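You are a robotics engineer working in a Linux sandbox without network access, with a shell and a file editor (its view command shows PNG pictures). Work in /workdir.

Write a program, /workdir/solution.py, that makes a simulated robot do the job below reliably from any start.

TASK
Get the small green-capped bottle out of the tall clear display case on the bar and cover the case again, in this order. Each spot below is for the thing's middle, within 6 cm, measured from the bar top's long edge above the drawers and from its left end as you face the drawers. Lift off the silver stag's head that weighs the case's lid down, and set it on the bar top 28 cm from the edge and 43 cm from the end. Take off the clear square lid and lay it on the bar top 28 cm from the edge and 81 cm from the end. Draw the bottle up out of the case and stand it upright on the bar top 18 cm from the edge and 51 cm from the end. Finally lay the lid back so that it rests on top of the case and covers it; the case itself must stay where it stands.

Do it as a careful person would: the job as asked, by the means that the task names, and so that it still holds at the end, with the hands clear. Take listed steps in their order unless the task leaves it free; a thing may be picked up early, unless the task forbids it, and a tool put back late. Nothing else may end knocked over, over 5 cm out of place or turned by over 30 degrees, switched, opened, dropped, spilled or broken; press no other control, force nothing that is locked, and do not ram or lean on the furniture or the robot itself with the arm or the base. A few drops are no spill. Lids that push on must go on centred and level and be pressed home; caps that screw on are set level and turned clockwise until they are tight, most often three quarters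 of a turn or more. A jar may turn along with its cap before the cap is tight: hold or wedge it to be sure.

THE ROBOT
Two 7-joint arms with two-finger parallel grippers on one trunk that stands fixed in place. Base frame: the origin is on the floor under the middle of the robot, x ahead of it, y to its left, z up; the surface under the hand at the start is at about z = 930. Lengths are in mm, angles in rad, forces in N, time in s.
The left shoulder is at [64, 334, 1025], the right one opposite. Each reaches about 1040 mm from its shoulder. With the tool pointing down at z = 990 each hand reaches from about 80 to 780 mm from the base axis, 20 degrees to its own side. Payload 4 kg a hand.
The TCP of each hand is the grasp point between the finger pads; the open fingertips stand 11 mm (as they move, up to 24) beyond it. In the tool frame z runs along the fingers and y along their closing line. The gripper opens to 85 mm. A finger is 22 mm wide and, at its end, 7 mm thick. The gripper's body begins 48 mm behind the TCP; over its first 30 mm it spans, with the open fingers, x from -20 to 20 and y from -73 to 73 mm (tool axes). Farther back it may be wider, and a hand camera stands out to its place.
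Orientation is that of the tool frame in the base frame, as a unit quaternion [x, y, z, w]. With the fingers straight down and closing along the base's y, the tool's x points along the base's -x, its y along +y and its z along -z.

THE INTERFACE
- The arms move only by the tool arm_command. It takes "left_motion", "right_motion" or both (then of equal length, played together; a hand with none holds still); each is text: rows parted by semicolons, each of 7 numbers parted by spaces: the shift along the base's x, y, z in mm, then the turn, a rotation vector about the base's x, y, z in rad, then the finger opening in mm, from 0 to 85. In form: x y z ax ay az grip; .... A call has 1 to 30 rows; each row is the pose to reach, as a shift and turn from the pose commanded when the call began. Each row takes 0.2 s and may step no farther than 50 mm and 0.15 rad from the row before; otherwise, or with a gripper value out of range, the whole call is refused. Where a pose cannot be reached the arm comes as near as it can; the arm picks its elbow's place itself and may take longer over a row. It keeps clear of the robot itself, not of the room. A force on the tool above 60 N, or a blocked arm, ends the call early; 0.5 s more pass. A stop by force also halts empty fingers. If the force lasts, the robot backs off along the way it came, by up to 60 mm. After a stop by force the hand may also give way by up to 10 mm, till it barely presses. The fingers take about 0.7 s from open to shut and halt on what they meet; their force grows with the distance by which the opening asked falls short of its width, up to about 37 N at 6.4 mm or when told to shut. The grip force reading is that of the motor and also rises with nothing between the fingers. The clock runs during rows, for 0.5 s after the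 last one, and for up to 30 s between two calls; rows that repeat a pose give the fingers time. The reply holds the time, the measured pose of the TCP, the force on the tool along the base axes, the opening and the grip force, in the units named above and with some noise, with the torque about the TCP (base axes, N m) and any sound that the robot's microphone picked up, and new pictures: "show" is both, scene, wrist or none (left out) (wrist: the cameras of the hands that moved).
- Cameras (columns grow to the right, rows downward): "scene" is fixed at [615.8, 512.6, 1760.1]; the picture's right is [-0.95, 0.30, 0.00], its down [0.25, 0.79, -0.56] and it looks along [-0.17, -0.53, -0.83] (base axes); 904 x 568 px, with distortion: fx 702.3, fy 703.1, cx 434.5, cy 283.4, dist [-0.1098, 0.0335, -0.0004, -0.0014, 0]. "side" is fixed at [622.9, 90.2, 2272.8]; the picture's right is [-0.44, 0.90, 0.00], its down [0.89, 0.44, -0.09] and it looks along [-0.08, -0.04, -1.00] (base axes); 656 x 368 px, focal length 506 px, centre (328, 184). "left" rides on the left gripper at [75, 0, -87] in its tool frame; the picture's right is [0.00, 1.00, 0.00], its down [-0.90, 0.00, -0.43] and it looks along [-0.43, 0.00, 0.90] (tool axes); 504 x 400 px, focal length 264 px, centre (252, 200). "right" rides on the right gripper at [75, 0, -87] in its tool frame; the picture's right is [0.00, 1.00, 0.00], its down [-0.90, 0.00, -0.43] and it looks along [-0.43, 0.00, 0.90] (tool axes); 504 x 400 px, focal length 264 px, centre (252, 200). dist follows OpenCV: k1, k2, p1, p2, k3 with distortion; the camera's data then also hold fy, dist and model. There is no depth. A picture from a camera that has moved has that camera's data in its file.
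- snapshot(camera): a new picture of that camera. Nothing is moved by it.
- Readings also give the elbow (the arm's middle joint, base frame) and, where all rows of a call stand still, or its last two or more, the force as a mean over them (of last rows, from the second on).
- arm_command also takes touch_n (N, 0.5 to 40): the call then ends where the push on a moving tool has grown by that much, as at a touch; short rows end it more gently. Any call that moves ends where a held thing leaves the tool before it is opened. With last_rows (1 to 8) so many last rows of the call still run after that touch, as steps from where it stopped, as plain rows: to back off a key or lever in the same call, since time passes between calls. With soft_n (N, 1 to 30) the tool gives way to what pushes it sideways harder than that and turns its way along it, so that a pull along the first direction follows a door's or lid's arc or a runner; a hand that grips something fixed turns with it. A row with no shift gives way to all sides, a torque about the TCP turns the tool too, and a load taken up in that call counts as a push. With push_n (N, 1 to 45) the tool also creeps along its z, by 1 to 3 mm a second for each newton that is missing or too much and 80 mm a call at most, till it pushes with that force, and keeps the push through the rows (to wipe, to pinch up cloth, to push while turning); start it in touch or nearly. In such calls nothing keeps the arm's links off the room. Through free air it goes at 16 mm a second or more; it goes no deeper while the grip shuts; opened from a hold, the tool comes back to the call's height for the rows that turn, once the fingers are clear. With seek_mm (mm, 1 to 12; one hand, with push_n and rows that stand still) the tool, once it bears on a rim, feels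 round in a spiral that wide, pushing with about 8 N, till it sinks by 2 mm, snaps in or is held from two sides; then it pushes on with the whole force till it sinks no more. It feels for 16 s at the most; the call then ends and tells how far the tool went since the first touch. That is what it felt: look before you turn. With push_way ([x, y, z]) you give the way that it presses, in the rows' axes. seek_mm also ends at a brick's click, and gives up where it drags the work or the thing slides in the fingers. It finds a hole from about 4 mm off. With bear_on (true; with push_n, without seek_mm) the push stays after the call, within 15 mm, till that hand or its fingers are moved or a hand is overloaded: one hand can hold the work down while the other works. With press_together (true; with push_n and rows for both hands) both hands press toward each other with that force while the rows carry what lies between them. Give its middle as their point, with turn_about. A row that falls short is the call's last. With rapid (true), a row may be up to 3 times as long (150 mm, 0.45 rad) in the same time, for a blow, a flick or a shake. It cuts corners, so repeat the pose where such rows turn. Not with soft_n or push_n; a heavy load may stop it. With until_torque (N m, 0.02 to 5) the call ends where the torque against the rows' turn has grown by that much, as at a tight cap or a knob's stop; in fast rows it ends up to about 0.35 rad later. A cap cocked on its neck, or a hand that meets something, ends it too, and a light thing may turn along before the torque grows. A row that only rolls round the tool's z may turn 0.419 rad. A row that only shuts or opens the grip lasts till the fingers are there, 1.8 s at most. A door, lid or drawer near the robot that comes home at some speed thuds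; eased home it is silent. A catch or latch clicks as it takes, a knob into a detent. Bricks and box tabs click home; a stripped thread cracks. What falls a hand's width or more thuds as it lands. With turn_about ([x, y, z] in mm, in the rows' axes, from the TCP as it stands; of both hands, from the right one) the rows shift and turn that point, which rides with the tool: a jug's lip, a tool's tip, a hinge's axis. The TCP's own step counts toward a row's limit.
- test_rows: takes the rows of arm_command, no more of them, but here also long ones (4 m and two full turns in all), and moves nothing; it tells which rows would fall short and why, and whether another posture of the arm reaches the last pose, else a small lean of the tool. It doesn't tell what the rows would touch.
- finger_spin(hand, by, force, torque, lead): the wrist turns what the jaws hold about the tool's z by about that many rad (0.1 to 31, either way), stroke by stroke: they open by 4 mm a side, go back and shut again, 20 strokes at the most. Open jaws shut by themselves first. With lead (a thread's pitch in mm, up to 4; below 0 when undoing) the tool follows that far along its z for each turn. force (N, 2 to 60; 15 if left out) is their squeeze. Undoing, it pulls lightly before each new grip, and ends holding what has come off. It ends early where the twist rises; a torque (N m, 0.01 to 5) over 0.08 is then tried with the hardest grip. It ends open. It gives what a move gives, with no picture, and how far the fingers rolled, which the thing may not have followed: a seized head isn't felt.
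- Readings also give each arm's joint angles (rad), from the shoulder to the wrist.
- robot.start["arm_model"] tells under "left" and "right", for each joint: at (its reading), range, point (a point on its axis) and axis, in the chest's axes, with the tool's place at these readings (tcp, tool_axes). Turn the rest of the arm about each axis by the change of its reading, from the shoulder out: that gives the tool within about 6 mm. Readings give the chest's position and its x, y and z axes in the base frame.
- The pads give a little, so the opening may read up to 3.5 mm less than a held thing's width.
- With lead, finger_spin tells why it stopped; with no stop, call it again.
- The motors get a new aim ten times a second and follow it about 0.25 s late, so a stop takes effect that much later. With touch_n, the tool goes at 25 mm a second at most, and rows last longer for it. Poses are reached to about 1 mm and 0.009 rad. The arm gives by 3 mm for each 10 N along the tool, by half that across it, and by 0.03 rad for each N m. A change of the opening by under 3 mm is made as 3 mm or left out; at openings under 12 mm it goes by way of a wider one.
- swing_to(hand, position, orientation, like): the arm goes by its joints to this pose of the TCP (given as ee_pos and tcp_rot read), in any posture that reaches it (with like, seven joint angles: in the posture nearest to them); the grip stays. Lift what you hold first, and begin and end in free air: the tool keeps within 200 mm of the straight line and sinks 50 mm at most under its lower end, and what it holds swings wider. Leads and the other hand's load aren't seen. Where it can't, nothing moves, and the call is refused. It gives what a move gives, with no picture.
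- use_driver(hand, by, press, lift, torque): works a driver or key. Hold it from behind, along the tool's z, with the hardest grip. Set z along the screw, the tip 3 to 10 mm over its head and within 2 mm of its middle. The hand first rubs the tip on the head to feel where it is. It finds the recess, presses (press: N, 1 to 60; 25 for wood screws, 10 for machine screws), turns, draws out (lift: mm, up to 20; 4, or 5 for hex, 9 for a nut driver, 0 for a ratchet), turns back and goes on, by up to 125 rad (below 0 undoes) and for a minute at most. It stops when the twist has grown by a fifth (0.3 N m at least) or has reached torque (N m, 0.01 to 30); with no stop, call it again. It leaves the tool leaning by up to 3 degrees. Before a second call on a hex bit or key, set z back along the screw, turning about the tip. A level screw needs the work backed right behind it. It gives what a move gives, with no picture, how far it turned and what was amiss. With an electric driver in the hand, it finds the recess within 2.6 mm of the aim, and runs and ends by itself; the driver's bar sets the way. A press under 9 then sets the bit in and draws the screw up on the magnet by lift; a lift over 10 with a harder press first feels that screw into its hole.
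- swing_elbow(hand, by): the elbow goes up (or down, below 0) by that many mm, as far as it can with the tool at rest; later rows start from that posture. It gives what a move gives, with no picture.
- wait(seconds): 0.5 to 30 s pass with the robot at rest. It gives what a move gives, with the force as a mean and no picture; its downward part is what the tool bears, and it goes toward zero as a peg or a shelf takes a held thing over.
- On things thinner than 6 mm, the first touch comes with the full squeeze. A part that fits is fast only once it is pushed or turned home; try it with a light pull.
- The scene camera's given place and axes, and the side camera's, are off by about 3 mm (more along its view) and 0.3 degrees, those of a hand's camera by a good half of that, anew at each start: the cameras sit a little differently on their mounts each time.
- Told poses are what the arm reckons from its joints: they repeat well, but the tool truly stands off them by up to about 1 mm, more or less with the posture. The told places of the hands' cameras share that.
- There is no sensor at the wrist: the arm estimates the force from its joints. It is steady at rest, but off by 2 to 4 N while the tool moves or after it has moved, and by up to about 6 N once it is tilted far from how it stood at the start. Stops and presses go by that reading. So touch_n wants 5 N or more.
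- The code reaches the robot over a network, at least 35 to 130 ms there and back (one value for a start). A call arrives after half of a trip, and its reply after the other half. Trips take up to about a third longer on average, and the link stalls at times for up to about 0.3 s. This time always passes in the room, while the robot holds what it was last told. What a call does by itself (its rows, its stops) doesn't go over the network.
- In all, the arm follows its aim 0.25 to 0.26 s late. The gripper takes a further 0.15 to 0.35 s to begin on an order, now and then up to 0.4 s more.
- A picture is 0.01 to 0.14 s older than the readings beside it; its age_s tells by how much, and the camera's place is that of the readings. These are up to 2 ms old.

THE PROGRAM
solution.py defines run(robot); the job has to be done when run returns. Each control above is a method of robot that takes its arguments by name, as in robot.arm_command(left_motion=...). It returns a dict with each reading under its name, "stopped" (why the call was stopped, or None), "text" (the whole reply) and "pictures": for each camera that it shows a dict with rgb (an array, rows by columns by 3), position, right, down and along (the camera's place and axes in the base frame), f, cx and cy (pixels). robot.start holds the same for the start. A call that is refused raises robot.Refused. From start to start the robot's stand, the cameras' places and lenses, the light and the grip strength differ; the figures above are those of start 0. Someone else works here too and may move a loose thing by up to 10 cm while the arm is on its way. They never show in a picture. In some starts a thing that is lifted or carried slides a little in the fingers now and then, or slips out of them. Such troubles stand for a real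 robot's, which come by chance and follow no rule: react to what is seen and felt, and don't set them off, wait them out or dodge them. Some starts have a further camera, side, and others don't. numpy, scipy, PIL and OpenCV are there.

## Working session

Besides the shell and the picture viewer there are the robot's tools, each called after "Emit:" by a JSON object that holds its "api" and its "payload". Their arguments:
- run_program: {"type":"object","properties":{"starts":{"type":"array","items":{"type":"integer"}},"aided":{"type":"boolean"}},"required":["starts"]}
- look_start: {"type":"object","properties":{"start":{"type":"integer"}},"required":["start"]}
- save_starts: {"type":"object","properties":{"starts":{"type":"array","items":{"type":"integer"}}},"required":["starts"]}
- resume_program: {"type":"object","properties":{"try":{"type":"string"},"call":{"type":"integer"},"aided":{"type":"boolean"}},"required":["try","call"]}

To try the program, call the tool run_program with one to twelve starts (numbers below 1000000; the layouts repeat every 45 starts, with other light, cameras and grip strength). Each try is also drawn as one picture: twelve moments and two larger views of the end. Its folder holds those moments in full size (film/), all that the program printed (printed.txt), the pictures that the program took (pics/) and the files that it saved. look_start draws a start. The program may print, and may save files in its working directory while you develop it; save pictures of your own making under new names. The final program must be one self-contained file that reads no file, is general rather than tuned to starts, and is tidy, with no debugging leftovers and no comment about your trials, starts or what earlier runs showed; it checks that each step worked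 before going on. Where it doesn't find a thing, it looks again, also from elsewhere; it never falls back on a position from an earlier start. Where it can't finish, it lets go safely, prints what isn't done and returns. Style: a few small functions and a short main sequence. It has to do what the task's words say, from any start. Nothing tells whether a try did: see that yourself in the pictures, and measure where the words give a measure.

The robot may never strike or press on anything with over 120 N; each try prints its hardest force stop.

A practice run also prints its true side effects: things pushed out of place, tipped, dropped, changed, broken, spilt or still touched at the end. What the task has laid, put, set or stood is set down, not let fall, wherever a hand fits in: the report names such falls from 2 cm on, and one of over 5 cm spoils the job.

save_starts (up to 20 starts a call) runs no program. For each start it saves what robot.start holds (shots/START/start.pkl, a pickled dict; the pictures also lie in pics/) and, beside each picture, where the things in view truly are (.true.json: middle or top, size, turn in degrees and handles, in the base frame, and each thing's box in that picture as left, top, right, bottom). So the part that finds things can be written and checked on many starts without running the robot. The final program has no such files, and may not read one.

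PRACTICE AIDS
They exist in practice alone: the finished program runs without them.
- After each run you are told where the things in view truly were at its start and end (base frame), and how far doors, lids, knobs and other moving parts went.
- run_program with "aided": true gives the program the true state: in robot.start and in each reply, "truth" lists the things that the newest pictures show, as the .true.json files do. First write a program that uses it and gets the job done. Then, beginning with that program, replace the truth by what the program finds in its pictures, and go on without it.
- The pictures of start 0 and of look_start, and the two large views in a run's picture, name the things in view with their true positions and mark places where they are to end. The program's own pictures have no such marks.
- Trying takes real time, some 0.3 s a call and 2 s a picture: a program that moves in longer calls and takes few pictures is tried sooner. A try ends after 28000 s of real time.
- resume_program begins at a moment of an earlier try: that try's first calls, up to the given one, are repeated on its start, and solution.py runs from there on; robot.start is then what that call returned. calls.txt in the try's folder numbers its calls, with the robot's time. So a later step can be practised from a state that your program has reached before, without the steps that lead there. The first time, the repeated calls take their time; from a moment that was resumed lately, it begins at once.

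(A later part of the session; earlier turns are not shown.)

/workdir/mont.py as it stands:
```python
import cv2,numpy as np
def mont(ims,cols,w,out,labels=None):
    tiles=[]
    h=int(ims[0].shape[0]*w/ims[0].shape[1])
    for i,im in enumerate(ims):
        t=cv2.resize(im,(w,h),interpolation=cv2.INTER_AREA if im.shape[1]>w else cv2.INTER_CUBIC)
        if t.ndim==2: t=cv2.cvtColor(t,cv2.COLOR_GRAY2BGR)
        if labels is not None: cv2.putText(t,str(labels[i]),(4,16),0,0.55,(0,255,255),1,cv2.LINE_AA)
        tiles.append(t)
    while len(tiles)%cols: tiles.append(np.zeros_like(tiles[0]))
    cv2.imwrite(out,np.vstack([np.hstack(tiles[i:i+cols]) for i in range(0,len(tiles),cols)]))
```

View /workdir/v/a.png

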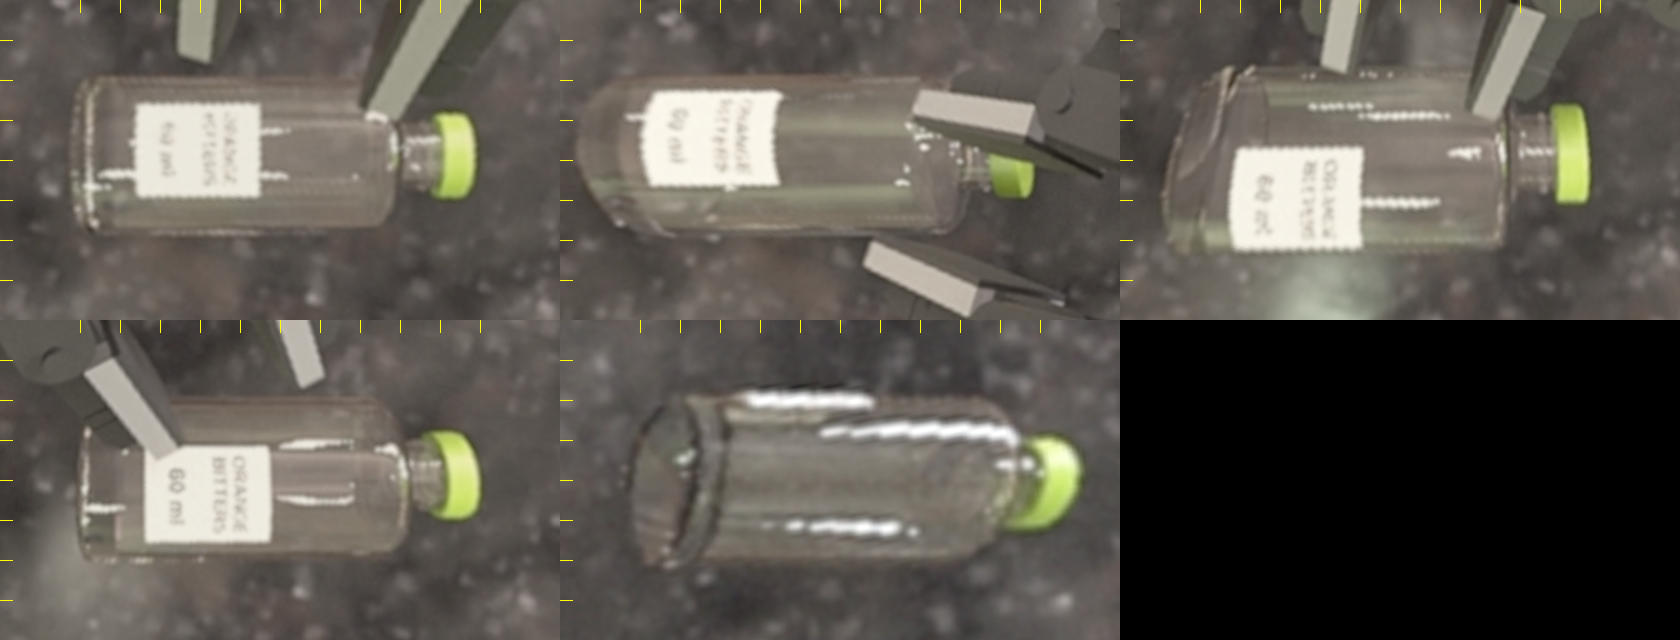

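View /workdir/v/b.png

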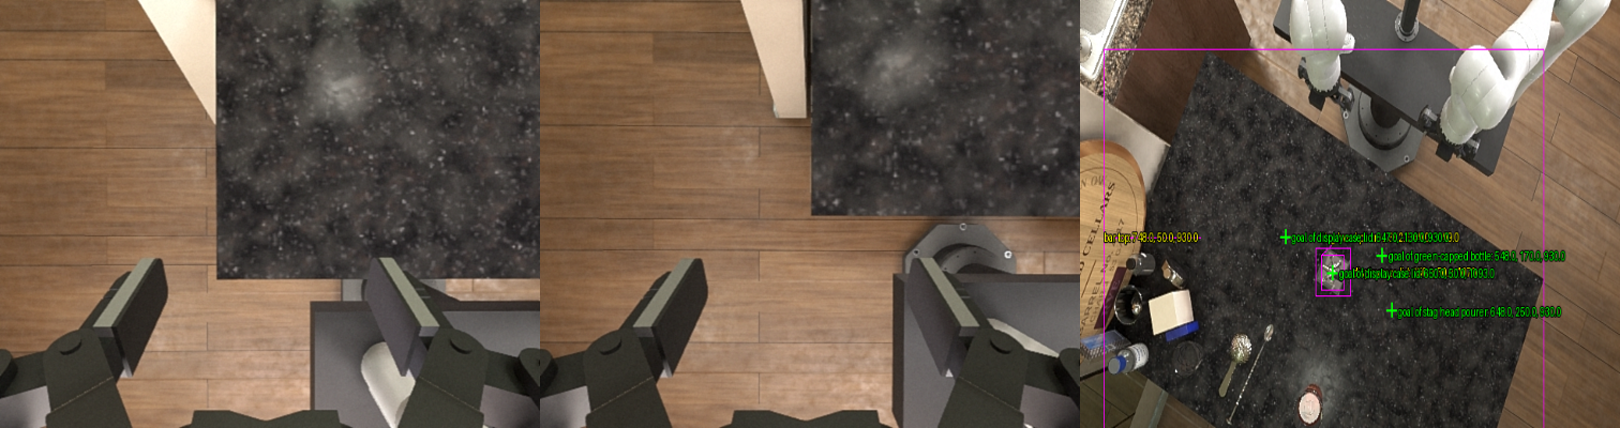

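```bash
cd /workdir && cp dev/core.py dev/core_v1.py && cat > dev/core.py <<'E'
"""Get the green-capped bottle out of the display case and cover the case again.

Things are found by matching their shapes in the hand cameras' pictures. Each step is the same loop:
find the thing, choose a grip that is clear and in reach, carry it, set it down by touch and look at
the result. Lengths are in mm and angles in degrees; poses are 4 x 4 matrices; bodies are rows of
balls (x, y, z, radius).
"""
from dataclasses import dataclass, field
from itertools import product

import cv2
import numpy as np
from scipy.spatial import cKDTree
from scipy.spatial.transform import Rotation

TOP = 930.0                                                              # height of the bar top
PLINTH, RIM, LID_SEAT, LID_TOP = 28.0, 140.0, 137.0, 143.0               # heights in the case
STAG_SPOT, LID_SPOT, BOTTLE_SPOT = (280, 430), (280, 810), (180, 510)    # from the edge, from the end
HOVER, ABOVE = 50.0, 15.0                      # distance before a grip, height before a set-down
NEAR, FAR = 200.0, 340.0                       # distances from which to look
UP = np.array([0.0, 0.0, 1.0])
FLIP = np.diag([1.0, -1.0, -1.0, 1.0])


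class Mishap(Exception):
    """A part of a step went wrong; the step can be tried again."""


class Unfinished(Exception):
    """The job cannot go on."""


# ---------------------------------------------------------------- geometry

def pose(position=(0, 0, 0), yaw=0.0, pitch=0.0, roll=0.0):
    matrix = np.eye(4)
    matrix[:3, :3] = Rotation.from_euler('xyz', [roll, pitch, yaw], degrees=True).as_matrix()
    matrix[:3, 3] = position
    return matrix


def tool(position, heading, lean, bank=0.0):
    """Fingers that point down and lean forward along the heading, with the camera in front."""
    return pose(position, heading, -lean, bank) @ FLIP


def raised(matrix, by):
    return pose(by * UP) @ matrix


def backed(matrix, by):
    return matrix @ pose(-by * UP)


def yaw_of(matrix):
    return np.degrees(np.arctan2(matrix[1, 0], matrix[0, 0]))


def wrap(angle, period=360.0):
    return (angle + period / 2) % period - period / 2


def apart(a, b):
    return np.linalg.norm((a - b)[:2, 3])


def turned(a, b):
    return np.degrees(Rotation.from_matrix(a[:3, :3].T @ b[:3, :3]).magnitude())


def grid(*axes):
    return np.float32(np.stack(np.meshgrid(*axes), -1).reshape(-1, len(axes)))


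def spread(half, step):
    """Values from -half to half, about a step apart."""
    count = int(half / step + 0.5)
    return np.arange(-count, count + 1) * half / max(count, 1)


def rod(a, b):
    """A row of balls between two balls."""
    return np.linspace(a, b, int(np.linalg.norm(np.subtract(a, b)) / 2) + 2)


def rectangle(half_x, half_y, z, x=0.0):
    """A level outline, as rows of a point and its outward normal."""
    along = np.linspace(-0.9, 0.9, 12)
    half = np.array([(half_x, t * half_y, 0, 1, 0) for t in along] + [(t * half_x, half_y, 0, 0, 1) for t in along])
    return np.vstack([half, -half]) + (x, 0, z, 0, 0)


def circle(radius, z):
    turns = np.radians(np.arange(0, 360, 15))
    return np.array([(radius * c, radius * s, z, c, s) for c, s in zip(np.cos(turns), np.sin(turns))])


def beads(outlines, radius):
    """Balls along outlines."""
    return np.insert(np.vstack(outlines)[:, :3], 3, radius, axis=1)


def placed(matrix, body):
    return np.c_[body[:, :3] @ matrix[:3, :3].T + matrix[:3, 3], body[:, 3]]


def bottom(matrix, body):
    return (body[:, :3] @ matrix[2, :3] + matrix[2, 3] - body[:, 3]).min()


def gap(poses, body, obstacles):
    """The least distance between a body at any of these poses and the obstacles."""
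    balls = np.vstack([placed(matrix, body) for matrix in poses])
    distances, nearest = cKDTree(obstacles[:, :3]).query(balls[:, :3], k=3)
    return (distances - obstacles[nearest, 3] - balls[:, 3:]).min()


def fingertip(opening):
    """How far the fingertips stand beyond the TCP."""
    return np.sqrt(57.15 ** 2 - (opening / 2 - 4.9) ** 2) - 31.5


def gripper(opening):
    """The body of the hand and wrist in the tool frame."""
    tip, half = fingertip(opening), opening / 2
    side = [(x, half + 3.5, tip - z, 3.5) for x in (-8.5, 0, 8.5) for z in (2.5, 10, 17, 24, 31)]
    for x in (-6, 6):
        side += [(x, half + 8, tip - 41, 8), (x, half + 15, tip - 55, 15), (x, 0.4 * half + 38, -68, 20)]
    side += [(0, 15, -72, 26), (55, 25, -150, 30)]
    middle = [(75, 0, -97, 25), (0, 0, -112, 44)] + [(0, 0, -z, 52) for z in range(150, 320, 40)]
    return np.vstack([side, np.multiply(side, (1, -1, 1, 1)), middle])


# ---------------------------------------------------------------- pictures

def brightness(rgb):
    return 4 * np.log(np.float32(rgb).mean(2) + 10)


def greenness(rgb):
    red, green, blue = np.moveaxis(np.log(np.float32(rgb) + 10), -1, 0)
    return 6 * (green - np.maximum(red, blue)) + 5 * (green - blue) + green


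def darkness(rgb):
    """High on the dark bar top, low on the wooden floor and the wall around it."""
    red, _, blue = np.moveaxis(np.log(np.float32(rgb) + 10), -1, 0)
    return 2 * blue - 4 * red


def details(image, blur):
    """The image without its grain and without broad patches such as glare."""
    sharp, broad = (cv2.GaussianBlur(image, (0, 0), b, borderType=cv2.BORDER_CONSTANT) for b in (blur, 4))
    return sharp - broad


def axes_of(pic):
    return np.float32([pic['right'], pic['down'], pic['along']])


def project(pic, points):
    """The columns and rows at which points show, and the pixels to a mm there."""
    x, y, z = np.moveaxis((np.float32(points) - np.float32(pic['position'])) @ axes_of(pic).T, -1, 0)
    scale = pic['f'] / np.maximum(z, 40)
    return np.float32([pic['cx'] + scale * x, pic['cy'] + scale * y, scale])


@dataclass(eq=False)
class Outline:
    """One way that a thing can lie, known by edges across which the picture's tint falls outward."""
    marks: np.ndarray
    period: float                                      # it looks the same after this turn
    enough: float                                      # the least score that counts as seen
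    tint: callable = brightness
    rest: np.ndarray = field(default_factory=pose)     # the thing's pose when it lies like this

    def contrast(self, pic, image, places, width):
        """How clearly the image steps across the outline at each place (x, y, z, yaw), up to 1."""
        c, s = np.cos(np.radians(places[:, 3:])), np.sin(np.radians(places[:, 3:]))
        values = []
        for side in (-width, width):
            x, y = np.float32(self.marks[:, :2] + side * self.marks[:, 3:]).T
            points = np.dstack([c * x - s * y, s * x + c * y, np.float32(self.marks[:, 2]) + 0 * c])
            columns, rows, _ = project(pic, points + places[:, None, :3])
            values.append(cv2.remap(image, columns, rows, cv2.INTER_LINEAR, borderValue=np.nan))
        return np.nan_to_num(np.tanh(values[0] - values[1])).mean(1)

    def match(self, pic, guess, reach):
        """The best score and pose within reach of a guess."""
        image = self.tint(pic['rgb'])
        scale = project(pic, guess[:3, 3] + self.marks[:, 2].mean() * UP)[2]
        step = max(3.0, 3.0 / scale)
        per_mm = np.degrees(1 / np.hypot(*self.marks[:, :2].T).max())
        yaws = spread(self.period / 2, 1.4 * step * per_mm)
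        places = grid(spread(reach, step), spread(reach, step), [0], yaws) + np.float32([*guess[:3, 3], yaw_of(guess)])
        around = grid([-1, 0, 1], [-1, 0, 1], [0], [-per_mm, 0, per_mm] if self.period else [0])
        for keep in (40, 15, 6, 3, 1, 1, 1, 1):
            width = max(0.8 * step, 2.2 / scale)
            soft = cv2.GaussianBlur(image, (0, 0), 0.45 * width * scale)
            parts = np.array_split(places, len(places) // 1000 + 1)
            scores = np.concatenate([self.contrast(pic, soft, part, width) for part in parts])
            best = places[np.argsort(-scores)[:keep]]
            step *= 0.6
            places = np.unique((best[:, None] + np.float32(step) * around).reshape(-1, 4), axis=0)
        return float(scores.max()), pose(best[0, :3], best[0, 3])


@dataclass(eq=False)
class Silhouette:
    """One way that a thing can lie, known by its bright body against a darker ground."""
    marks: np.ndarray
    enough: float
    rest: np.ndarray

    def slide(self, pic, image, at, reach, blur):
        """Draws the body at a pose and slides the drawing over the image: the best score and pose."""
        balls = placed(at, self.marks)
        spots = project(pic, balls[:, :3]).T
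        middle, scale = balls[:, :3].mean(0), spots[:, 2].mean()
        corner, play = np.int32(spots[:, :2].min(0) - 6 * scale), int(reach * scale) + 1
        size = np.int32(spots[:, :2].max(0) + 6 * scale) - corner
        drawing = np.zeros(2 * size[::-1], np.uint8)
        for x, y, radius in np.int32(32 * np.c_[spots[:, :2] - corner + 0.25, balls[:, 3] * spots[:, 2]]).tolist():
            cv2.circle(drawing, (x, y), radius, 255, -1, shift=4)
        drawing = details(np.float32(cv2.resize(drawing, size, interpolation=cv2.INTER_AREA)), blur)
        window = cv2.warpAffine(image, np.c_[np.eye(2), play - corner], size + 2 * play)
        _, score, _, found = cv2.minMaxLoc(cv2.matchTemplate(window, drawing, cv2.TM_CCOEFF_NORMED))
        ray = np.r_[project(pic, middle)[:2] + found - play - (pic['cx'], pic['cy']), pic['f']] @ axes_of(pic)
        return score, pose(pic['position'] + ray * (middle - pic['position'])[2] / ray[2] - middle) @ at

    def match(self, pic, guess, reach):
        """The best score and pose within reach of a guess."""
        light = brightness(pic['rgb']) / 4
        image = np.clip(light - np.median(light), 0, 1)
        tiles = spread(max(reach - 40, 0), 80)
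        best, reach = [(0.0, pose(shift) @ guess) for shift in grid(tiles, tiles, [0])], min(reach, 45)
        for swing, step, blur, keep in ((180, 9, 2.0, 8), (5, 5, 1.6, 3), (3, 3, 1.3, 1), (2, 1, 1.0, 1)):
            soft = details(image, blur)
            fits = [self.slide(pic, soft, at @ pose(yaw=yaw), reach, blur) for _, at in best for yaw in spread(swing, step)]
            best, reach = sorted(fits, key=lambda fit: -fit[0])[:keep], 5
        return best[0]


def sight(pic, look, guess, reach):
    """The pose at which a look shows in the picture, or None."""
    score, at = look.match(pic, guess, reach) if pic else (0.0, None)
    return at if score >= look.enough else None


# ---------------------------------------------------------------- the things

class Grip:
    """The fingertips' pose in the thing's frame, the opening to come with and the width held."""

    def __init__(self, fingers, opening, width):
        self.tcp, self.opening, self.width = backed(fingers, fingertip(width)), opening, width


@dataclass(eq=False)
class Thing:
    name: str
    body: np.ndarray
    looks: list                # the ways it can lie, upright first
    grips: list                # best first
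    home: float                # the height at which it rests on or in the case
    hands: tuple               # the handier one first
    spot: np.ndarray = None    # where it was last seen,
    look: object = None        # and how it lay there
    fallen: bool = False       # it has slipped and not been set down since

    @property
    def at(self):
        return self.spot @ self.look.rest


def make_stag():
    """The dark stopper points along +y and the snout along -y; upright, it stands on its ears."""
    beam = [(5.9, 1.5, 22.4, 1.6), (11.1, 3.7, 28.3, 1.6), (18.2, 10.4, 34.3, 1.6), (26.9, 14.3, 42.4, 1.5),
            (29.9, 11.9, 50.6, 1.2)]
    tines = [(4.9, 6, 38.4, 1.2), (12.2, 12.9, 44.4, 1.2), (21.7, 17.4, 52.6, 1.2)]
    antler = np.vstack([rod(a, b) for a, b in [*zip(beam, beam[1:]), *zip(beam[1:], tines)]])
    half = np.vstack([antler, antler * (1, -1, 1, 1), rod((9.3, 3, 8.7, 2.6), (21.8, 6, 3.7, 2.1))])
    silver = np.vstack([half, half * (-1, 1, 1, 1), (0, -1.8, 12.8, 9.3), rod((0, -9.3, 10.9, 6.2), (0, -25.8, 8.6, 4.2))])
    rests = [pose(height * UP, 0, pitch, roll) for height, pitch, roll in (
        (0, 0, 0), (18, 56.7, 53.4), (18, -56.7, 53.4), (23.5, 53.3, -69.3), (23.5, -53.3, -69.3),
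        (37, 0, 110), (35, 0, -110), (54, 0, 180))]
    holds = [(0, 62), (0, 45), (0, 32), (70, 30), (-70, 30), (70, -30), (-70, -30), (180, 55)]
    grips = [Grip(pose((0, y, z), 0, roll) @ tool((0, 0, 1), -90 * np.sign(y * lean), lean), 28, width)
             for roll, lean in holds for y, z, width in ((14, 8.7, 16), (-14, 10, 11))]
    return Thing("stag's head", np.vstack([silver, rod((0, 12, 8.7, 7.7), (0, 26, 8.3, 7))]),
                 [Silhouette(placed(rest, silver), 0.4, rest) for rest in rests], grips, LID_TOP, ('left', 'right'))


def make_lid():
    grips = [Grip(pose(yaw=side) @ tool((6, 0, 11 * np.sin(np.radians(lean)) - 5), 0, lean), 85, 74)
             for lean in (25, 37) for side in (0, 90, -90, 180)]
    return Thing('lid', beads([rectangle(half, half, 3) for half in (34, 22, 10)], 3),
                 [Outline(rectangle(37, 37, 6), 90, 0.6)], grips, LID_SEAT, ('right', 'left'))


def make_bottle():
    """It is taken by the cap when it stands and by the body when it lies, with its +x up."""
    body = np.vstack([beads([circle(16, 4)], 4), rod((0, 0, 20, 20), (0, 0, 60, 20)), (0, 0, 87, 10)])
    lying = np.vstack([rectangle(39, 19.5, 19.5, x=9), rectangle(4, 10.5, 19.5, x=-44.5)])
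    looks = [Outline(circle(10.3, 96.5), 0, 0.7, greenness),
             Outline(lying, 360, 0.55, lambda rgb: brightness(rgb) + greenness(rgb), pose((48, 0, 19.5), 0, -90))]
    grips = [Grip(pose(yaw=side) @ tool((6, 0, 86.5), 0, lean), 32, 21)
             for lean in (25, 33) for side in (0, -45, 45, -90, 90)]
    grips += [Grip(backed(tool((0, 0, 45), heading, lean), -12), 62, 39)
              for heading, lean in ((180, 65), (180, 45), (0, -35))]
    return Thing('bottle', body, looks, grips, PLINTH, ('left', 'right'))


CASE_BODY = beads([rectangle(34.5, 34.5, z) for z in np.arange(RIM - 1.5, 0, -5)], 1.5)
BARWARE = grid([515], np.arange(-1300, 100, 30), np.arange(15, 280, 30), [15])    # fences off the bar's back
ANY_GRIPPER = np.vstack([gripper(opening) for opening in (85, 55, 25)])
COVERED_CASE = Outline(np.vstack([rectangle(37, 37, LID_TOP), rectangle(32.7, 32.7, PLINTH)]), 90, 0.45)
CASE_FLOOR = Outline(rectangle(32.7, 32.7, PLINTH), 90, 0.55)
BAR_CORNER = Outline(np.array([row for t in range(10, 200, 6) for row in ((t, 0, 0, 0, 1), (0, -t, 0, -1, 0))], float),
                     30, 0.55, darkness)


# ---------------------------------------------------------------- the hands

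class Hand:
    def __init__(self, robot, name):
        self.robot, self.name, self.reply = robot, name, robot.start
        self.side = 1 if name == 'left' else -1
        self.rest = tool((400, 340 * self.side, 1190), 0, 25)
        self.opening, self.holding = 85.0, None

    @property
    def at(self):
        matrix = pose(self.reply[self.name + '_ee_pos'])
        matrix[:3, :3] = Rotation.from_quat(self.reply[self.name + '_tcp_rot']).as_matrix()
        return matrix

    @property
    def width(self):
        return float(self.reply[self.name + '_grip_width'])

    def picture(self):
        return self.robot.snapshot(camera=self.name)['pictures'][self.name]

    def numbers(self, matrix):
        """Position, heading, lean and bank, with the heading on the side to which this wrist can roll."""
        bank, pitch, heading = Rotation.from_matrix((matrix @ FLIP)[:3, :3]).as_euler('xyz', degrees=True)
        return np.r_[matrix[:3, 3], wrap(heading + 35 * self.side) - 35 * self.side, -pitch, bank]

    def divide(self, way, mm, degrees=6.0):
        """The poses after the first along a way, in steps of at most this size."""
        poses, ends = [], [self.numbers(matrix) for matrix in way]
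        for a, b in zip(ends, ends[1:]):
            heading, lean, bank = np.abs(b - a)[3:]
            count = int(max(np.linalg.norm((b - a)[:3]) / mm, np.hypot(heading + bank, lean) / degrees)) + 1
            poses += [tool(n[:3], *n[3:]) for n in np.linspace(a, b, count + 1)[1:]]
        return poses

    def rows(self, poses):
        at, turn, rows = self.at, np.zeros(3), []
        for matrix in poses:
            last, turn = turn, Rotation.from_matrix(matrix[:3, :3] @ at[:3, :3].T).as_rotvec()
            if np.linalg.norm(turn - last) > np.pi:    # past a half turn: keep turning the same way
                turn *= 1 - 2 * np.pi / np.linalg.norm(turn)
            rows.append(np.r_[(matrix - at)[:3, 3], turn, self.opening])
        return {self.name + '_motion': '; '.join(' '.join('%.4f' % v for v in row) for row in rows)}

    def reaches(self, way):
        try:
            return 'fall short' not in self.robot.test_rows(**self.rows(self.divide([self.at, *way], 300, 40)))['text']
        except self.robot.Refused:
            return False

    def play(self, poses, **options):
        """Runs the poses in one call; True if a touch ended it."""
        try:
            self.reply = self.robot.arm_command(**self.rows(poses), **options)
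        except self.robot.Refused as refusal:
            raise Mishap(refusal)
        stopped = self.reply['stopped'] or ''
        if self.holding and (self.width < self.holding - 5 or 'left the tool' in stopped):
            self.holding = None
            raise Mishap('it slipped out of the fingers')
        if 'changed by' in stopped:
            return True
        if stopped and 'left the tool' not in stopped or 'out of reach' in self.reply['text'] and not options:
            raise Mishap(stopped or 'the arm fell short')
        return False

    def go(self, *way):
        poses = self.divide([self.at, *way], 25 if self.holding else 40)
        for first in range(0, len(poses), 25):
            self.play(poses[first:first + 25])

    def feel(self, goal, step=1.0, force=6.0):
        """Goes slowly toward the goal; True if it touched something."""
        step = max(step, np.linalg.norm((goal - self.at)[:3, 3]) / 29)
        return self.play(self.divide([self.at, goal], step), touch_n=force)

    def fingers(self, opening):
        if opening != self.opening:
            self.opening = float(np.clip(opening, 0, 85))
            self.play([self.at] * 3)

    def release(self, opening):
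        self.holding = None
        self.fingers(opening)
        self.go(backed(self.at, HOVER))

    def let_go(self):
        """Sets down whatever the hand holds, right where it is, and backs off."""
        try:
            if self.holding:
                self.feel(raised(self.at, TOP - self.at[2, 3]), 4)
            self.release(max(self.opening, self.width + 12))
        except Mishap as mishap:
            print(f'while letting go: {mishap}')

    def route(self, start, goal, body, obstacles, margin=2.0, lift=0.0):
        """The lowest clear way up, across and down to the goal, or None."""
        if gap([goal], body, obstacles) < margin or bottom(goal, body) < TOP + 8:
            return None
        for height in np.arange(max(start[2, 3] + lift, goal[2, 3]), TOP + 360, 6):
            up, over = raised(start, height - start[2, 3]), raised(goal, height - goal[2, 3])
            across = self.divide([up, over], 10)
            if gap(across, body, obstacles) > 15 and min(bottom(p, body) for p in across) > TOP + 8:
                return [up, over, goal] if gap(self.divide([over, goal], 6), body, obstacles) > margin else None
        return None


# ---------------------------------------------------------------- the job

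class Job:
    def __init__(self, robot):
        self.hands = {name: Hand(robot, name) for name in ('left', 'right')}
        self.stag, self.lid, self.bottle = make_stag(), make_lid(), make_bottle()
        self.corner = self.case = None

    def obstacles(self, hand, without=None):
        """All that is known to be in this hand's way."""
        bodies = [(other.at, gripper(85)) for other in self.hands.values() if other is not hand]
        bodies += [(t.at, t.body) for t in (self.stag, self.lid, self.bottle) if t.look and t is not without]
        bodies += [(self.corner, BARWARE), (self.case, CASE_BODY)]
        return np.vstack([placed(at, body) for at, body in bodies if at is not None])

    def travel(self, hand, *goals):
        """Takes the empty hand to the first of the goals that it can get to, and opens it there."""
        for goal in goals:
            way = hand.route(hand.at, goal, ANY_GRIPPER, self.obstacles(hand), margin=10)
            if way and hand.reaches(way):
                hand.go(*way)
                hand.fingers(85)
                return True
        return False

    def park(self, hand):
        if apart(hand.at, hand.rest) > 20 and not self.travel(hand, hand.rest, raised(hand.rest, -40)):
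            hand.go(backed(hand.at, HOVER))
            self.travel(hand, hand.rest)

    def hands_for(self, names, spot):
        """Those of the hands on whose side of the robot the spot lies, each with the other one parked."""
        for name, other in (names, names[::-1]):
            if self.hands[name].side * spot[1, 3] > -150:
                self.park(self.hands[other])
                yield self.hands[name]

    def on_bar(self, from_edge, from_end):
        return self.corner @ pose((from_edge, -from_end, 0))

    def stations(self, start):
        """Spots from which all of the bar's front can be searched, the nearest first."""
        spots = [self.on_bar(*spot) for spot in product((120, 340), range(110, 1200, 200))]
        return [pose((*start[:2, 3], TOP))] + sorted(spots, key=lambda spot: apart(spot, start))

    # -- finding

    def view(self, spot, distance, names=('left', 'right'), lean=25.0):
        """A picture of the spot from about this distance, or None if no hand can get there."""
        goals = [tool(spot[:3, 3], heading, lean + more) @ pose((0.43 * far - 75, 0, 87 - 0.9 * far))
                 for far, heading, more in product((distance, distance + 70), (0, 45, -45), (0, 15))]
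        return next((hand.picture() for hand in self.hands_for(names, spot) if self.travel(hand, *goals)), None)

    def search(self, name, look, stations):
        """The pose of a fixture: picked out from afar, then measured from straight above."""
        for station in stations:
            at = sight(self.view(station, FAR), look, station, 170)
            if at is not None:
                at = sight(self.view(raised(at, LID_TOP), NEAR), look, at, 30)
            if at is not None:
                return at
        raise Unfinished(f'{name} was not found')

    def survey(self):
        spots = [pose((x, y, TOP)) for x, y in product((350, 500, 200), (550, 750, 350))]
        self.corner = self.search("the bar's corner", BAR_CORNER, spots)
        self.case = self.search('the case', COVERED_CASE, self.stations(pose((600, 0, TOP))))
        for thing in (self.stag, self.lid, self.bottle):
            thing.spot, thing.look = raised(self.case, thing.home), thing.looks[0]

    def notice_case(self, pic):
        """Updates where the case stands if the picture looks down into it."""
        at = sight(pic, CASE_FLOOR, self.case, 30) if apart(pose(pic['position']), self.case) < 60 else None
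        if at is not None:
            self.case = at

    def notice(self, thing, pic, guess, reach):
        """Updates where the thing is if the picture shows it near the guess: on the bar, or on or in the case."""
        if pic is None:
            return False
        self.notice_case(pic)
        fits = [(*look.match(pic, raised(guess, TOP - guess[2, 3]), reach), look) for look in thing.looks]
        fits = [fit for fit in fits if apart(fit[1], self.case) > 45]
        if apart(guess, self.case) < reach + 30:
            home = pose(self.case[:3, 3] + thing.home * UP, yaw_of(guess))
            fits += [(*look.match(pic, home, 35), look) for look in thing.looks]
        fits = [fit for fit in fits if fit[0] >= fit[2].enough]
        if fits:
            _, thing.spot, thing.look = max(fits, key=lambda fit: fit[0] - fit[2].enough)
        return bool(fits)

    def inspect(self, thing, spot, lean):
        pic = self.view(raised(spot, thing.look.marks[:, 2].mean()), NEAR, thing.hands, lean)
        return self.notice(thing, pic, spot, 40)

    def find(self, thing):
        """Looks for the thing where it should be, then all over the bar, then again from another angle."""
        last = thing.spot
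        for lean in (25, 45):
            if thing.fallen and self.inspect(thing, raised(self.case, thing.home), lean) or self.inspect(thing, last, lean):
                return
            for station in self.stations(last):
                pic = self.view(station, FAR, thing.hands, lean)
                if self.notice(thing, pic, station, 130) and self.inspect(thing, thing.spot, lean):
                    return
        raise Unfinished(f'the {thing.name} was not found')

    # -- planning

    def floor(self, thing):
        """The height of the surface that the fingers meet beside the thing."""
        return thing.spot[2, 3] if thing is self.stag else TOP

    def gripping(self, thing, grip):
        """The TCP's pose for a grip, raised clear of the surface; None if that would spoil the grip."""
        tcp = thing.at @ grip.tcp
        short = self.floor(thing) - bottom(tcp, gripper(grip.width))
        return raised(tcp, max(short, 0)) if short < 8 else None

    def approach(self, hand, grip, tcp):
        """The way to just short of a grip, or None."""
        return hand.route(hand.at, backed(tcp, HOVER), gripper(grip.opening), self.obstacles(hand))

    def carry(self, hand, thing, grip, start, goal):
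        """The way from a grip to just above where the thing is set down, or None."""
        held = np.linalg.inv(start) @ thing.at
        body = np.vstack([gripper(grip.width), gripper(grip.opening), placed(held, thing.body)])
        end = goal @ np.linalg.inv(held)
        short = TOP - bottom(end, body)
        if short > 8:
            return None
        return hand.route(start, raised(end, max(short, 0) + ABOVE), body, self.obstacles(hand, thing), lift=ABOVE)

    def holds(self, hand, thing):
        """The grips that this hand can get to, each with its way there; those with little room come last."""
        tcps = [(grip, self.gripping(thing, grip)) for grip in thing.grips]
        rooms = [(gap([tcp, backed(tcp, HOVER / 2)], gripper(grip.opening), self.obstacles(hand, thing)), grip, tcp)
                 for grip, tcp in tcps if tcp is not None]
        for room, grip, tcp in sorted(rooms, key=lambda entry: -min(entry[0], 2)):
            way = room > -3 and self.approach(hand, grip, tcp)
            if way and hand.reaches([*way, tcp]):
                yield grip, [*way, tcp]

    def plan(self, thing, spots):
        """A hand, a grip and a goal on one of the spots such that the whole move is clear and in reach.

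        A thing that lies over and cannot be stood up in one move is first laid down another way.
        """
        for look in thing.looks[:thing.looks.index(thing.look) + 1]:
            goals = sorted((spot @ look.rest for spot in spots), key=lambda goal: turned(goal, thing.at),
                           reverse=look is thing.look and look is not thing.looks[0])
            for hand in self.hands_for(thing.hands, thing.spot):
                for grip, come in self.holds(hand, thing):
                    for goal in goals:
                        way = self.carry(hand, thing, grip, come[-1], goal)
                        if way and hand.reaches([*come, *way, raised(way[-1], -ABOVE)]):
                            return hand, grip, goal
        raise Mishap('no way to move it was found')

    # -- moving

    def hover(self, hand, thing, grip):
        """Goes to just short of the grip and takes a last look; returns the pose in which to grip."""
        spot, planned = thing.spot, self.gripping(thing, grip)
        hand.fingers(grip.opening)
        hand.go(*self.approach(hand, grip, planned))
        tcp = self.gripping(thing, grip) if self.notice(thing, hand.picture(), spot, 15) else None
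        if tcp is None or apart(tcp, planned) > 12 or turned(tcp, planned) > 15:
            raise Mishap('it is not where it was')
        return tcp

    def pick(self, hand, thing, grip, tcp):
        """Goes in by feel and takes hold; a grip that fails is the last to be tried again."""
        low = bottom(tcp, gripper(grip.width)) < self.floor(thing) + 3
        hand.go(backed(raised(tcp, 4 * low), HOVER))
        if not hand.feel(raised(tcp, 4 * low), 5, 8):
            if low and hand.feel(raised(tcp, -18)):
                hand.go(raised(hand.at, 1 + (fingertip(grip.opening) - fingertip(grip.width)) * tcp[2, 2]))
            hand.fingers(grip.width + 3)
            hand.fingers(grip.width - 14)
        if abs(hand.width - grip.width) > 4:
            thing.grips.sort(key=lambda other: other is grip)
            raise Mishap('the fingers did not get hold of it')
        hand.holding = hand.width

    def align(self, hand, held):
        """Centres the held lid over the case, by both as they show in one picture."""
        for _ in range(5):
            pic, guess = hand.picture(), hand.at @ held
            self.notice_case(pic)
            score, lid = max((self.lid.look.match(pic, raised(guess, dz), 15) for dz in range(-8, 5)),
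                             key=lambda fit: fit[0])
            if score < self.lid.look.enough:
                lid = guess
            turn = wrap(yaw_of(self.case) - yaw_of(lid), 90)
            if apart(lid, self.case) < 0.8 and abs(turn) < 0.8:
                return
            hand.go(pose(self.case[:3, 3], turn) @ pose((*-lid[:2, 3], -TOP)) @ hand.at)

    def lower(self, hand):
        if not hand.feel(raised(hand.at, -ABOVE - 20)):
            raise Mishap('it met nothing to rest on')

    def seat(self, hand, held):
        """Lowers the lid onto the case until its height shows that it has sunk into the rim."""
        for again in range(4):
            if again:
                hand.go(raised(hand.at, 7))
            self.align(hand, held)
            self.lower(hand)
            if (hand.at @ held)[2, 3] < TOP + LID_SEAT + 1.2:
                return

    def place(self, hand, thing, grip, goal):
        way = self.carry(hand, thing, grip, hand.at, goal)
        if way is None:
            raise Mishap('the way is not clear')
        held, onto_case = np.linalg.inv(hand.at) @ thing.at, apart(goal, self.case) < 20
        try:
            hand.go(*way)
            if onto_case:
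                self.seat(hand, held)
            else:
                self.lower(hand)
        finally:
            thing.fallen = not hand.holding
            height = TOP + thing.home * (onto_case and not thing.fallen)
            thing.spot, thing.look = pose((*(hand.at @ held)[:2, 3], height), yaw_of(goal)), thing.looks[0]
        hand.release(grip.opening)

    def bring(self, thing, spots, done):
        """Moves the thing to one of the spots until a look shows that it is done."""
        for _ in range(10):
            hand = None
            try:
                self.find(thing)
                if done() and not thing.fallen:
                    return
                hand, grip, goal = self.plan(thing, spots())
                self.pick(hand, thing, grip, self.hover(hand, thing, grip))
                self.place(hand, thing, grip, goal)
            except Mishap as mishap:
                print(f'{thing.name}: {mishap}')
                if hand:
                    hand.let_go()
        raise Unfinished(f'the {thing.name} could not be put in its place')

    def set_on_bar(self, thing, spot):
        target = self.on_bar(*spot)
        self.bring(thing, lambda: [pose(target[:3, 3], yaw_of(thing.spot) + turn) for turn in range(0, 360, 45)],
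                   lambda: thing.look is thing.looks[0] and apart(thing.spot, target) < 20)

    def covered(self):
        return apart(self.lid.spot, self.case) < 2.5 and abs(wrap(yaw_of(self.lid.spot) - yaw_of(self.case), 90)) < 3

    def cover_case(self):
        self.bring(self.lid, lambda: [self.case @ pose(LID_SEAT * UP, turn) for turn in range(0, 360, 90)], self.covered)

    def clear_hands(self):
        for hand in self.hands.values():
            self.park(hand)


def run(robot):
    job = Job(robot)
    steps = [('clear the view', job.clear_hands),
             ("find the bar's corner and the case", job.survey),
             ("set the stag's head on the bar", lambda: job.set_on_bar(job.stag, STAG_SPOT)),
             ('lay the lid on the bar', lambda: job.set_on_bar(job.lid, LID_SPOT)),
             ('stand the bottle on the bar', lambda: job.set_on_bar(job.bottle, BOTTLE_SPOT)),
             ('cover the case', job.cover_case),
             ("check the stag's head", lambda: job.set_on_bar(job.stag, STAG_SPOT)),
             ('check the bottle', lambda: job.set_on_bar(job.bottle, BOTTLE_SPOT)),
             ('take the hands away', job.clear_hands)]
    for index, (_, step) in enumerate(steps):
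        try:
            step()
        except (Unfinished, Mishap) as problem:
            print(f'Stopped: {problem}. Not done: ' + '; '.join(name for name, _ in steps[index:]))
            return
E
cat > dev/ev4.py <<'E'
import pickle,glob,sys,time
sys.path.insert(0,'dev'); sys.path.insert(0,'.')
import core
from core import *
np.set_printoptions(precision=2,suppress=True,linewidth=200)
TH=dict(stag=make_stag(),lid=make_lid(),bottle=make_bottle())
N=dict(stag='stag head pourer',lid='display case lid',case='clear display case',bottle='green-capped bottle')
def cases(which,first=19):
    for run in sorted(glob.glob('runs/0[1-9][0-9]_*')):
        if int(run[5:8])<first: continue
        try: D=pickle.load(open(run+'/data.pkl','rb'))
        except Exception: continue
        for i,e in enumerate(D):
            t=e['truth'].get(N[which]); pic=e['pic']; lb=e['label']
            if not t or 'align' in lb: continue
            c=np.array(t['centre']); u,v,sc=project(pic,c); d=np.linalg.norm(pic['position']-c); down=pic['along'][2]<-0.93
            if abs(u-252)>110 or not -110<v-200<60 or d>430 or c[2]<900: continue
            home=c[2]>dict(stag=1000,lid=1000,bottle=990)[which]
            if which=='stag' and home and 6<t['tilt']<30: continue
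            if which!='stag' and home and e['truth'][N['stag']]['centre'][2]>1000: continue
            if which=='bottle' and home and e['truth'][N['lid']]['centre'][2]>1000: continue
            yield ' '.join(['tipped' if t['tilt']>30 else 'up','home' if home else 'bar','far' if d>300 else 'hover' if 'pick' in lb or 'hover' in lb else 'near','down' if down else 'slant']),run[5:]+':%d'%i,pic,t,TOP+TH[which].home*home,e
if __name__=='__main__':
    which=sys.argv[1]; th=TH[which]; res={}; rng=np.random.default_rng(0); t0=time.time(); n=0
    for k,tag,pic,t,z,e in cases(which,int(sys.argv[3]) if len(sys.argv)>3 else 19):
        if len(sys.argv)>2 and sys.argv[2] not in k: continue
        far='far' in k and 'bar' in k
        g=pose(np.r_[np.array(t['centre'][:2])+rng.uniform(-1,1,2)*(80 if far else 15),z])
        F=[l.match(pic,g,130 if far else 35) for l in th.looks]; S=np.array([f[0]-l.enough for f,l in zip(F,th.looks)]); b=int(S.argmax()); at=F[b][1]@th.looks[b].rest; n+=1
        c=dict(stag=[0,-1,26,1],lid=[0,0,3,1],bottle=[0,0,46.5,1])[which]; err=(at@c)[:3]-t['centre']; dy=wrap(yaw_of(at)-t['yaw'],90 if which=='lid' else 360)
        if which=='bottle':
            cap=np.array(e['truth']['green bottle cap']['centre'])-t['centre']; dy=wrap(np.degrees(np.arctan2(at[1,2],at[0,2])-np.arctan2(cap[1],cap[0]))) if 'tipped' in k else 0
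        res.setdefault(k,[]).append((tag,np.r_[err[:2],dy,b,F[b][0],np.sort(S)[-2] if len(S)>1 else -1,S[b]]))
    print('%.2fs per picture'%((time.time()-t0)/n))
    for k,v in sorted(res.items()):
        A=np.array([x[1] for x in v]); print('%-22s'%k,len(A),'med',np.median(A,0)[:5],'sd',A.std(0)[:3],'min s %.2f 2nd over %.2f'%(A[:,4].min(),A[:,5].max()),'looks',np.bincount(A[:,3].astype(int)))
        for r,a in [x for x in v if np.abs(x[1][:3]).max()>7 or x[1][6]<0.03][:4]: print('       ',r,a)
E
(python3 dev/ev4.py stag > /tmp/a.txt 2>&1 &  (python3 dev/ev4.py bottle; python3 dev/ev4.py lid) > /tmp/b.txt 2>&1; wait); cat /tmp/a.txt /tmp/b.txt
```

```text
1.25s per picture
tipped bar near down   36 med [ 0.67 -0.94  0.    4.    0.72] sd [1.21 1.63 0.59] min s 0.56 2nd over 0.08 looks [ 0 13  1  2 20]
tipped bar near slant  24 med [ 0.36 -0.9   0.    4.    0.68] sd [1.29 1.36 0.56] min s 0.52 2nd over 0.05 looks [ 0  9  0  0 15]
up bar far down        9 med [1.64 1.02 0.   0.   0.73] sd [0.84 2.11 0.67] min s 0.47 2nd over 0.21 looks [9]
up bar hover slant     1 med [ 1.07 -2.03  0.    0.    0.65] sd [0. 0. 0.] min s 0.65 2nd over -0.16 looks [1]
up bar near down       29 med [0.28 1.07 0.   0.   0.76] sd [1.69 1.64 0.52] min s 0.60 2nd over 0.03 looks [29]
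up bar near slant      41 med [ 0.85 -1.01  0.    0.    0.66] sd [1.21 2.38 0.49] min s 0.60 2nd over -0.05 looks [41]
up home hover slant    27 med [ 0.54 -0.29  0.    0.    0.57] sd [1.34 2.05 0.26] min s 0.53 2nd over -0.16 looks [27]
up home near down      47 med [0.25 2.47 0.   0.   0.2 ] sd [16.1  16.26 62.81] min s 0.16 2nd over -0.13 looks [24  9  4  6  1  0  0  3]
        019_start0:3 [-10.36   8.2   81.     3.     0.18  -0.22  -0.22]
        020_start10:3 [-2.91  2.97  0.    0.    0.17 -0.23 -0.23]
        020_start11:2 [-0.47  1.96 -1.    0.    0.18 -0.23 -0.22]
        020_start11:3 [-11.32   7.35  81.     3.     0.18  -0.22  -0.22]
up home near slant     27 med [ 0.72 -0.31  0.    0.    0.56] sd [1.46 1.68 0.46] min s 0.49 2nd over -0.10 looks [27]
0.25s per picture
tipped bar far down    1 med [ 1.56  0.77 -0.27  1.    0.85] sd [0. 0. 0.] min s 0.85 2nd over -0.03 looks [0 1]
tipped bar near down   3 med [-1.01  0.41 -3.45  1.    0.71] sd [ 1.71  3.39 82.53] min s 0.54 2nd over -0.22 looks [0 3]
        021_start20:17 [   1.76   -6.75 -177.59    1.      0.54   -0.3    -0.01]
tipped bar near slant  2 med [-0.2  -0.45  2.26  1.    0.77] sd [1.27 0.49 0.15] min s 0.77 2nd over -0.40 looks [0 2]
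up bar near down       20 med [1.33 0.87 0.   0.   1.  ] sd [1.36 1.14 0.  ] min s 0.99 2nd over 0.04 looks [20]
up bar near slant      1 med [ 1.68 -7.56  0.    0.    0.76] sd [0. 0. 0.] min s 0.76 2nd over 0.00 looks [1]
        020_start8:26 [ 1.68 -7.56  0.    0.    0.76  0.    0.06]
up home hover down     18 med [0.5 0.7 0.  0.  1. ] sd [1.44 1.13 0.  ] min s 1.00 2nd over 0.12 looks [18]
up home near down      21 med [0.99 0.17 0.   0.   1.  ] sd [4.13 3.2  0.  ] min s 0.62 2nd over 0.10 looks [20  1]
        020_start7:12 [-17.6  -13.07   0.     1.     0.62   0.04   0.07]
0.05s per picture
up bar far down        6 med [-0.16  2.12  0.28  0.    0.9 ] sd [ 3.62 39.22  0.55] min s 0.66 2nd over -1.00 looks [6]
        021_start20:12 [ -8.79 106.58   1.04   0.     0.94  -1.     0.34]
up bar hover down      17 med [-0.77  0.95 -0.1   0.    0.92] sd [0.86 1.   0.3 ] min s 0.86 2nd over -1.00 looks [17]
up bar near down       32 med [-0.16  1.01 -0.17  0.    0.91] sd [0.78 1.36 0.34] min s 0.89 2nd over -1.00 looks [32]
up home hover down     21 med [ 0.13  0.39 -0.17  0.    0.93] sd [0.92 1.34 0.37] min s 0.84 2nd over -1.00 looks [21]
up home near down      33 med [0.03 0.7  0.16 0.   0.95] sd [0.98 1.35 0.69] min s 0.93 2nd over -1.00 looks [33]
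```

```bash
cd /workdir && cat > /tmp/sh.py <<'E'
import sys,pickle; sys.path.insert(0,'dev'); sys.path.insert(0,'.')
from core import *
from mont import mont
ims=[]
for run in ('019_start0','020_start10','020_start11','020_start7','020_start15'):
    e=pickle.load(open(f'runs/{run}/data.pkl','rb'))[3]; rgb=e['pic']['rgb'][120:280,172:332]
    light=brightness(e['pic']['rgb'])/4; im=np.clip(light-np.median(light),0,1)[120:280,172:332]
    ims.append(np.vstack([rgb[...,::-1],np.uint8(np.dstack([im]*3)*255)]))
mont(ims,5,320,'v/a.png')
E
python3 /tmp/sh.py
```

```text
(no output)
```

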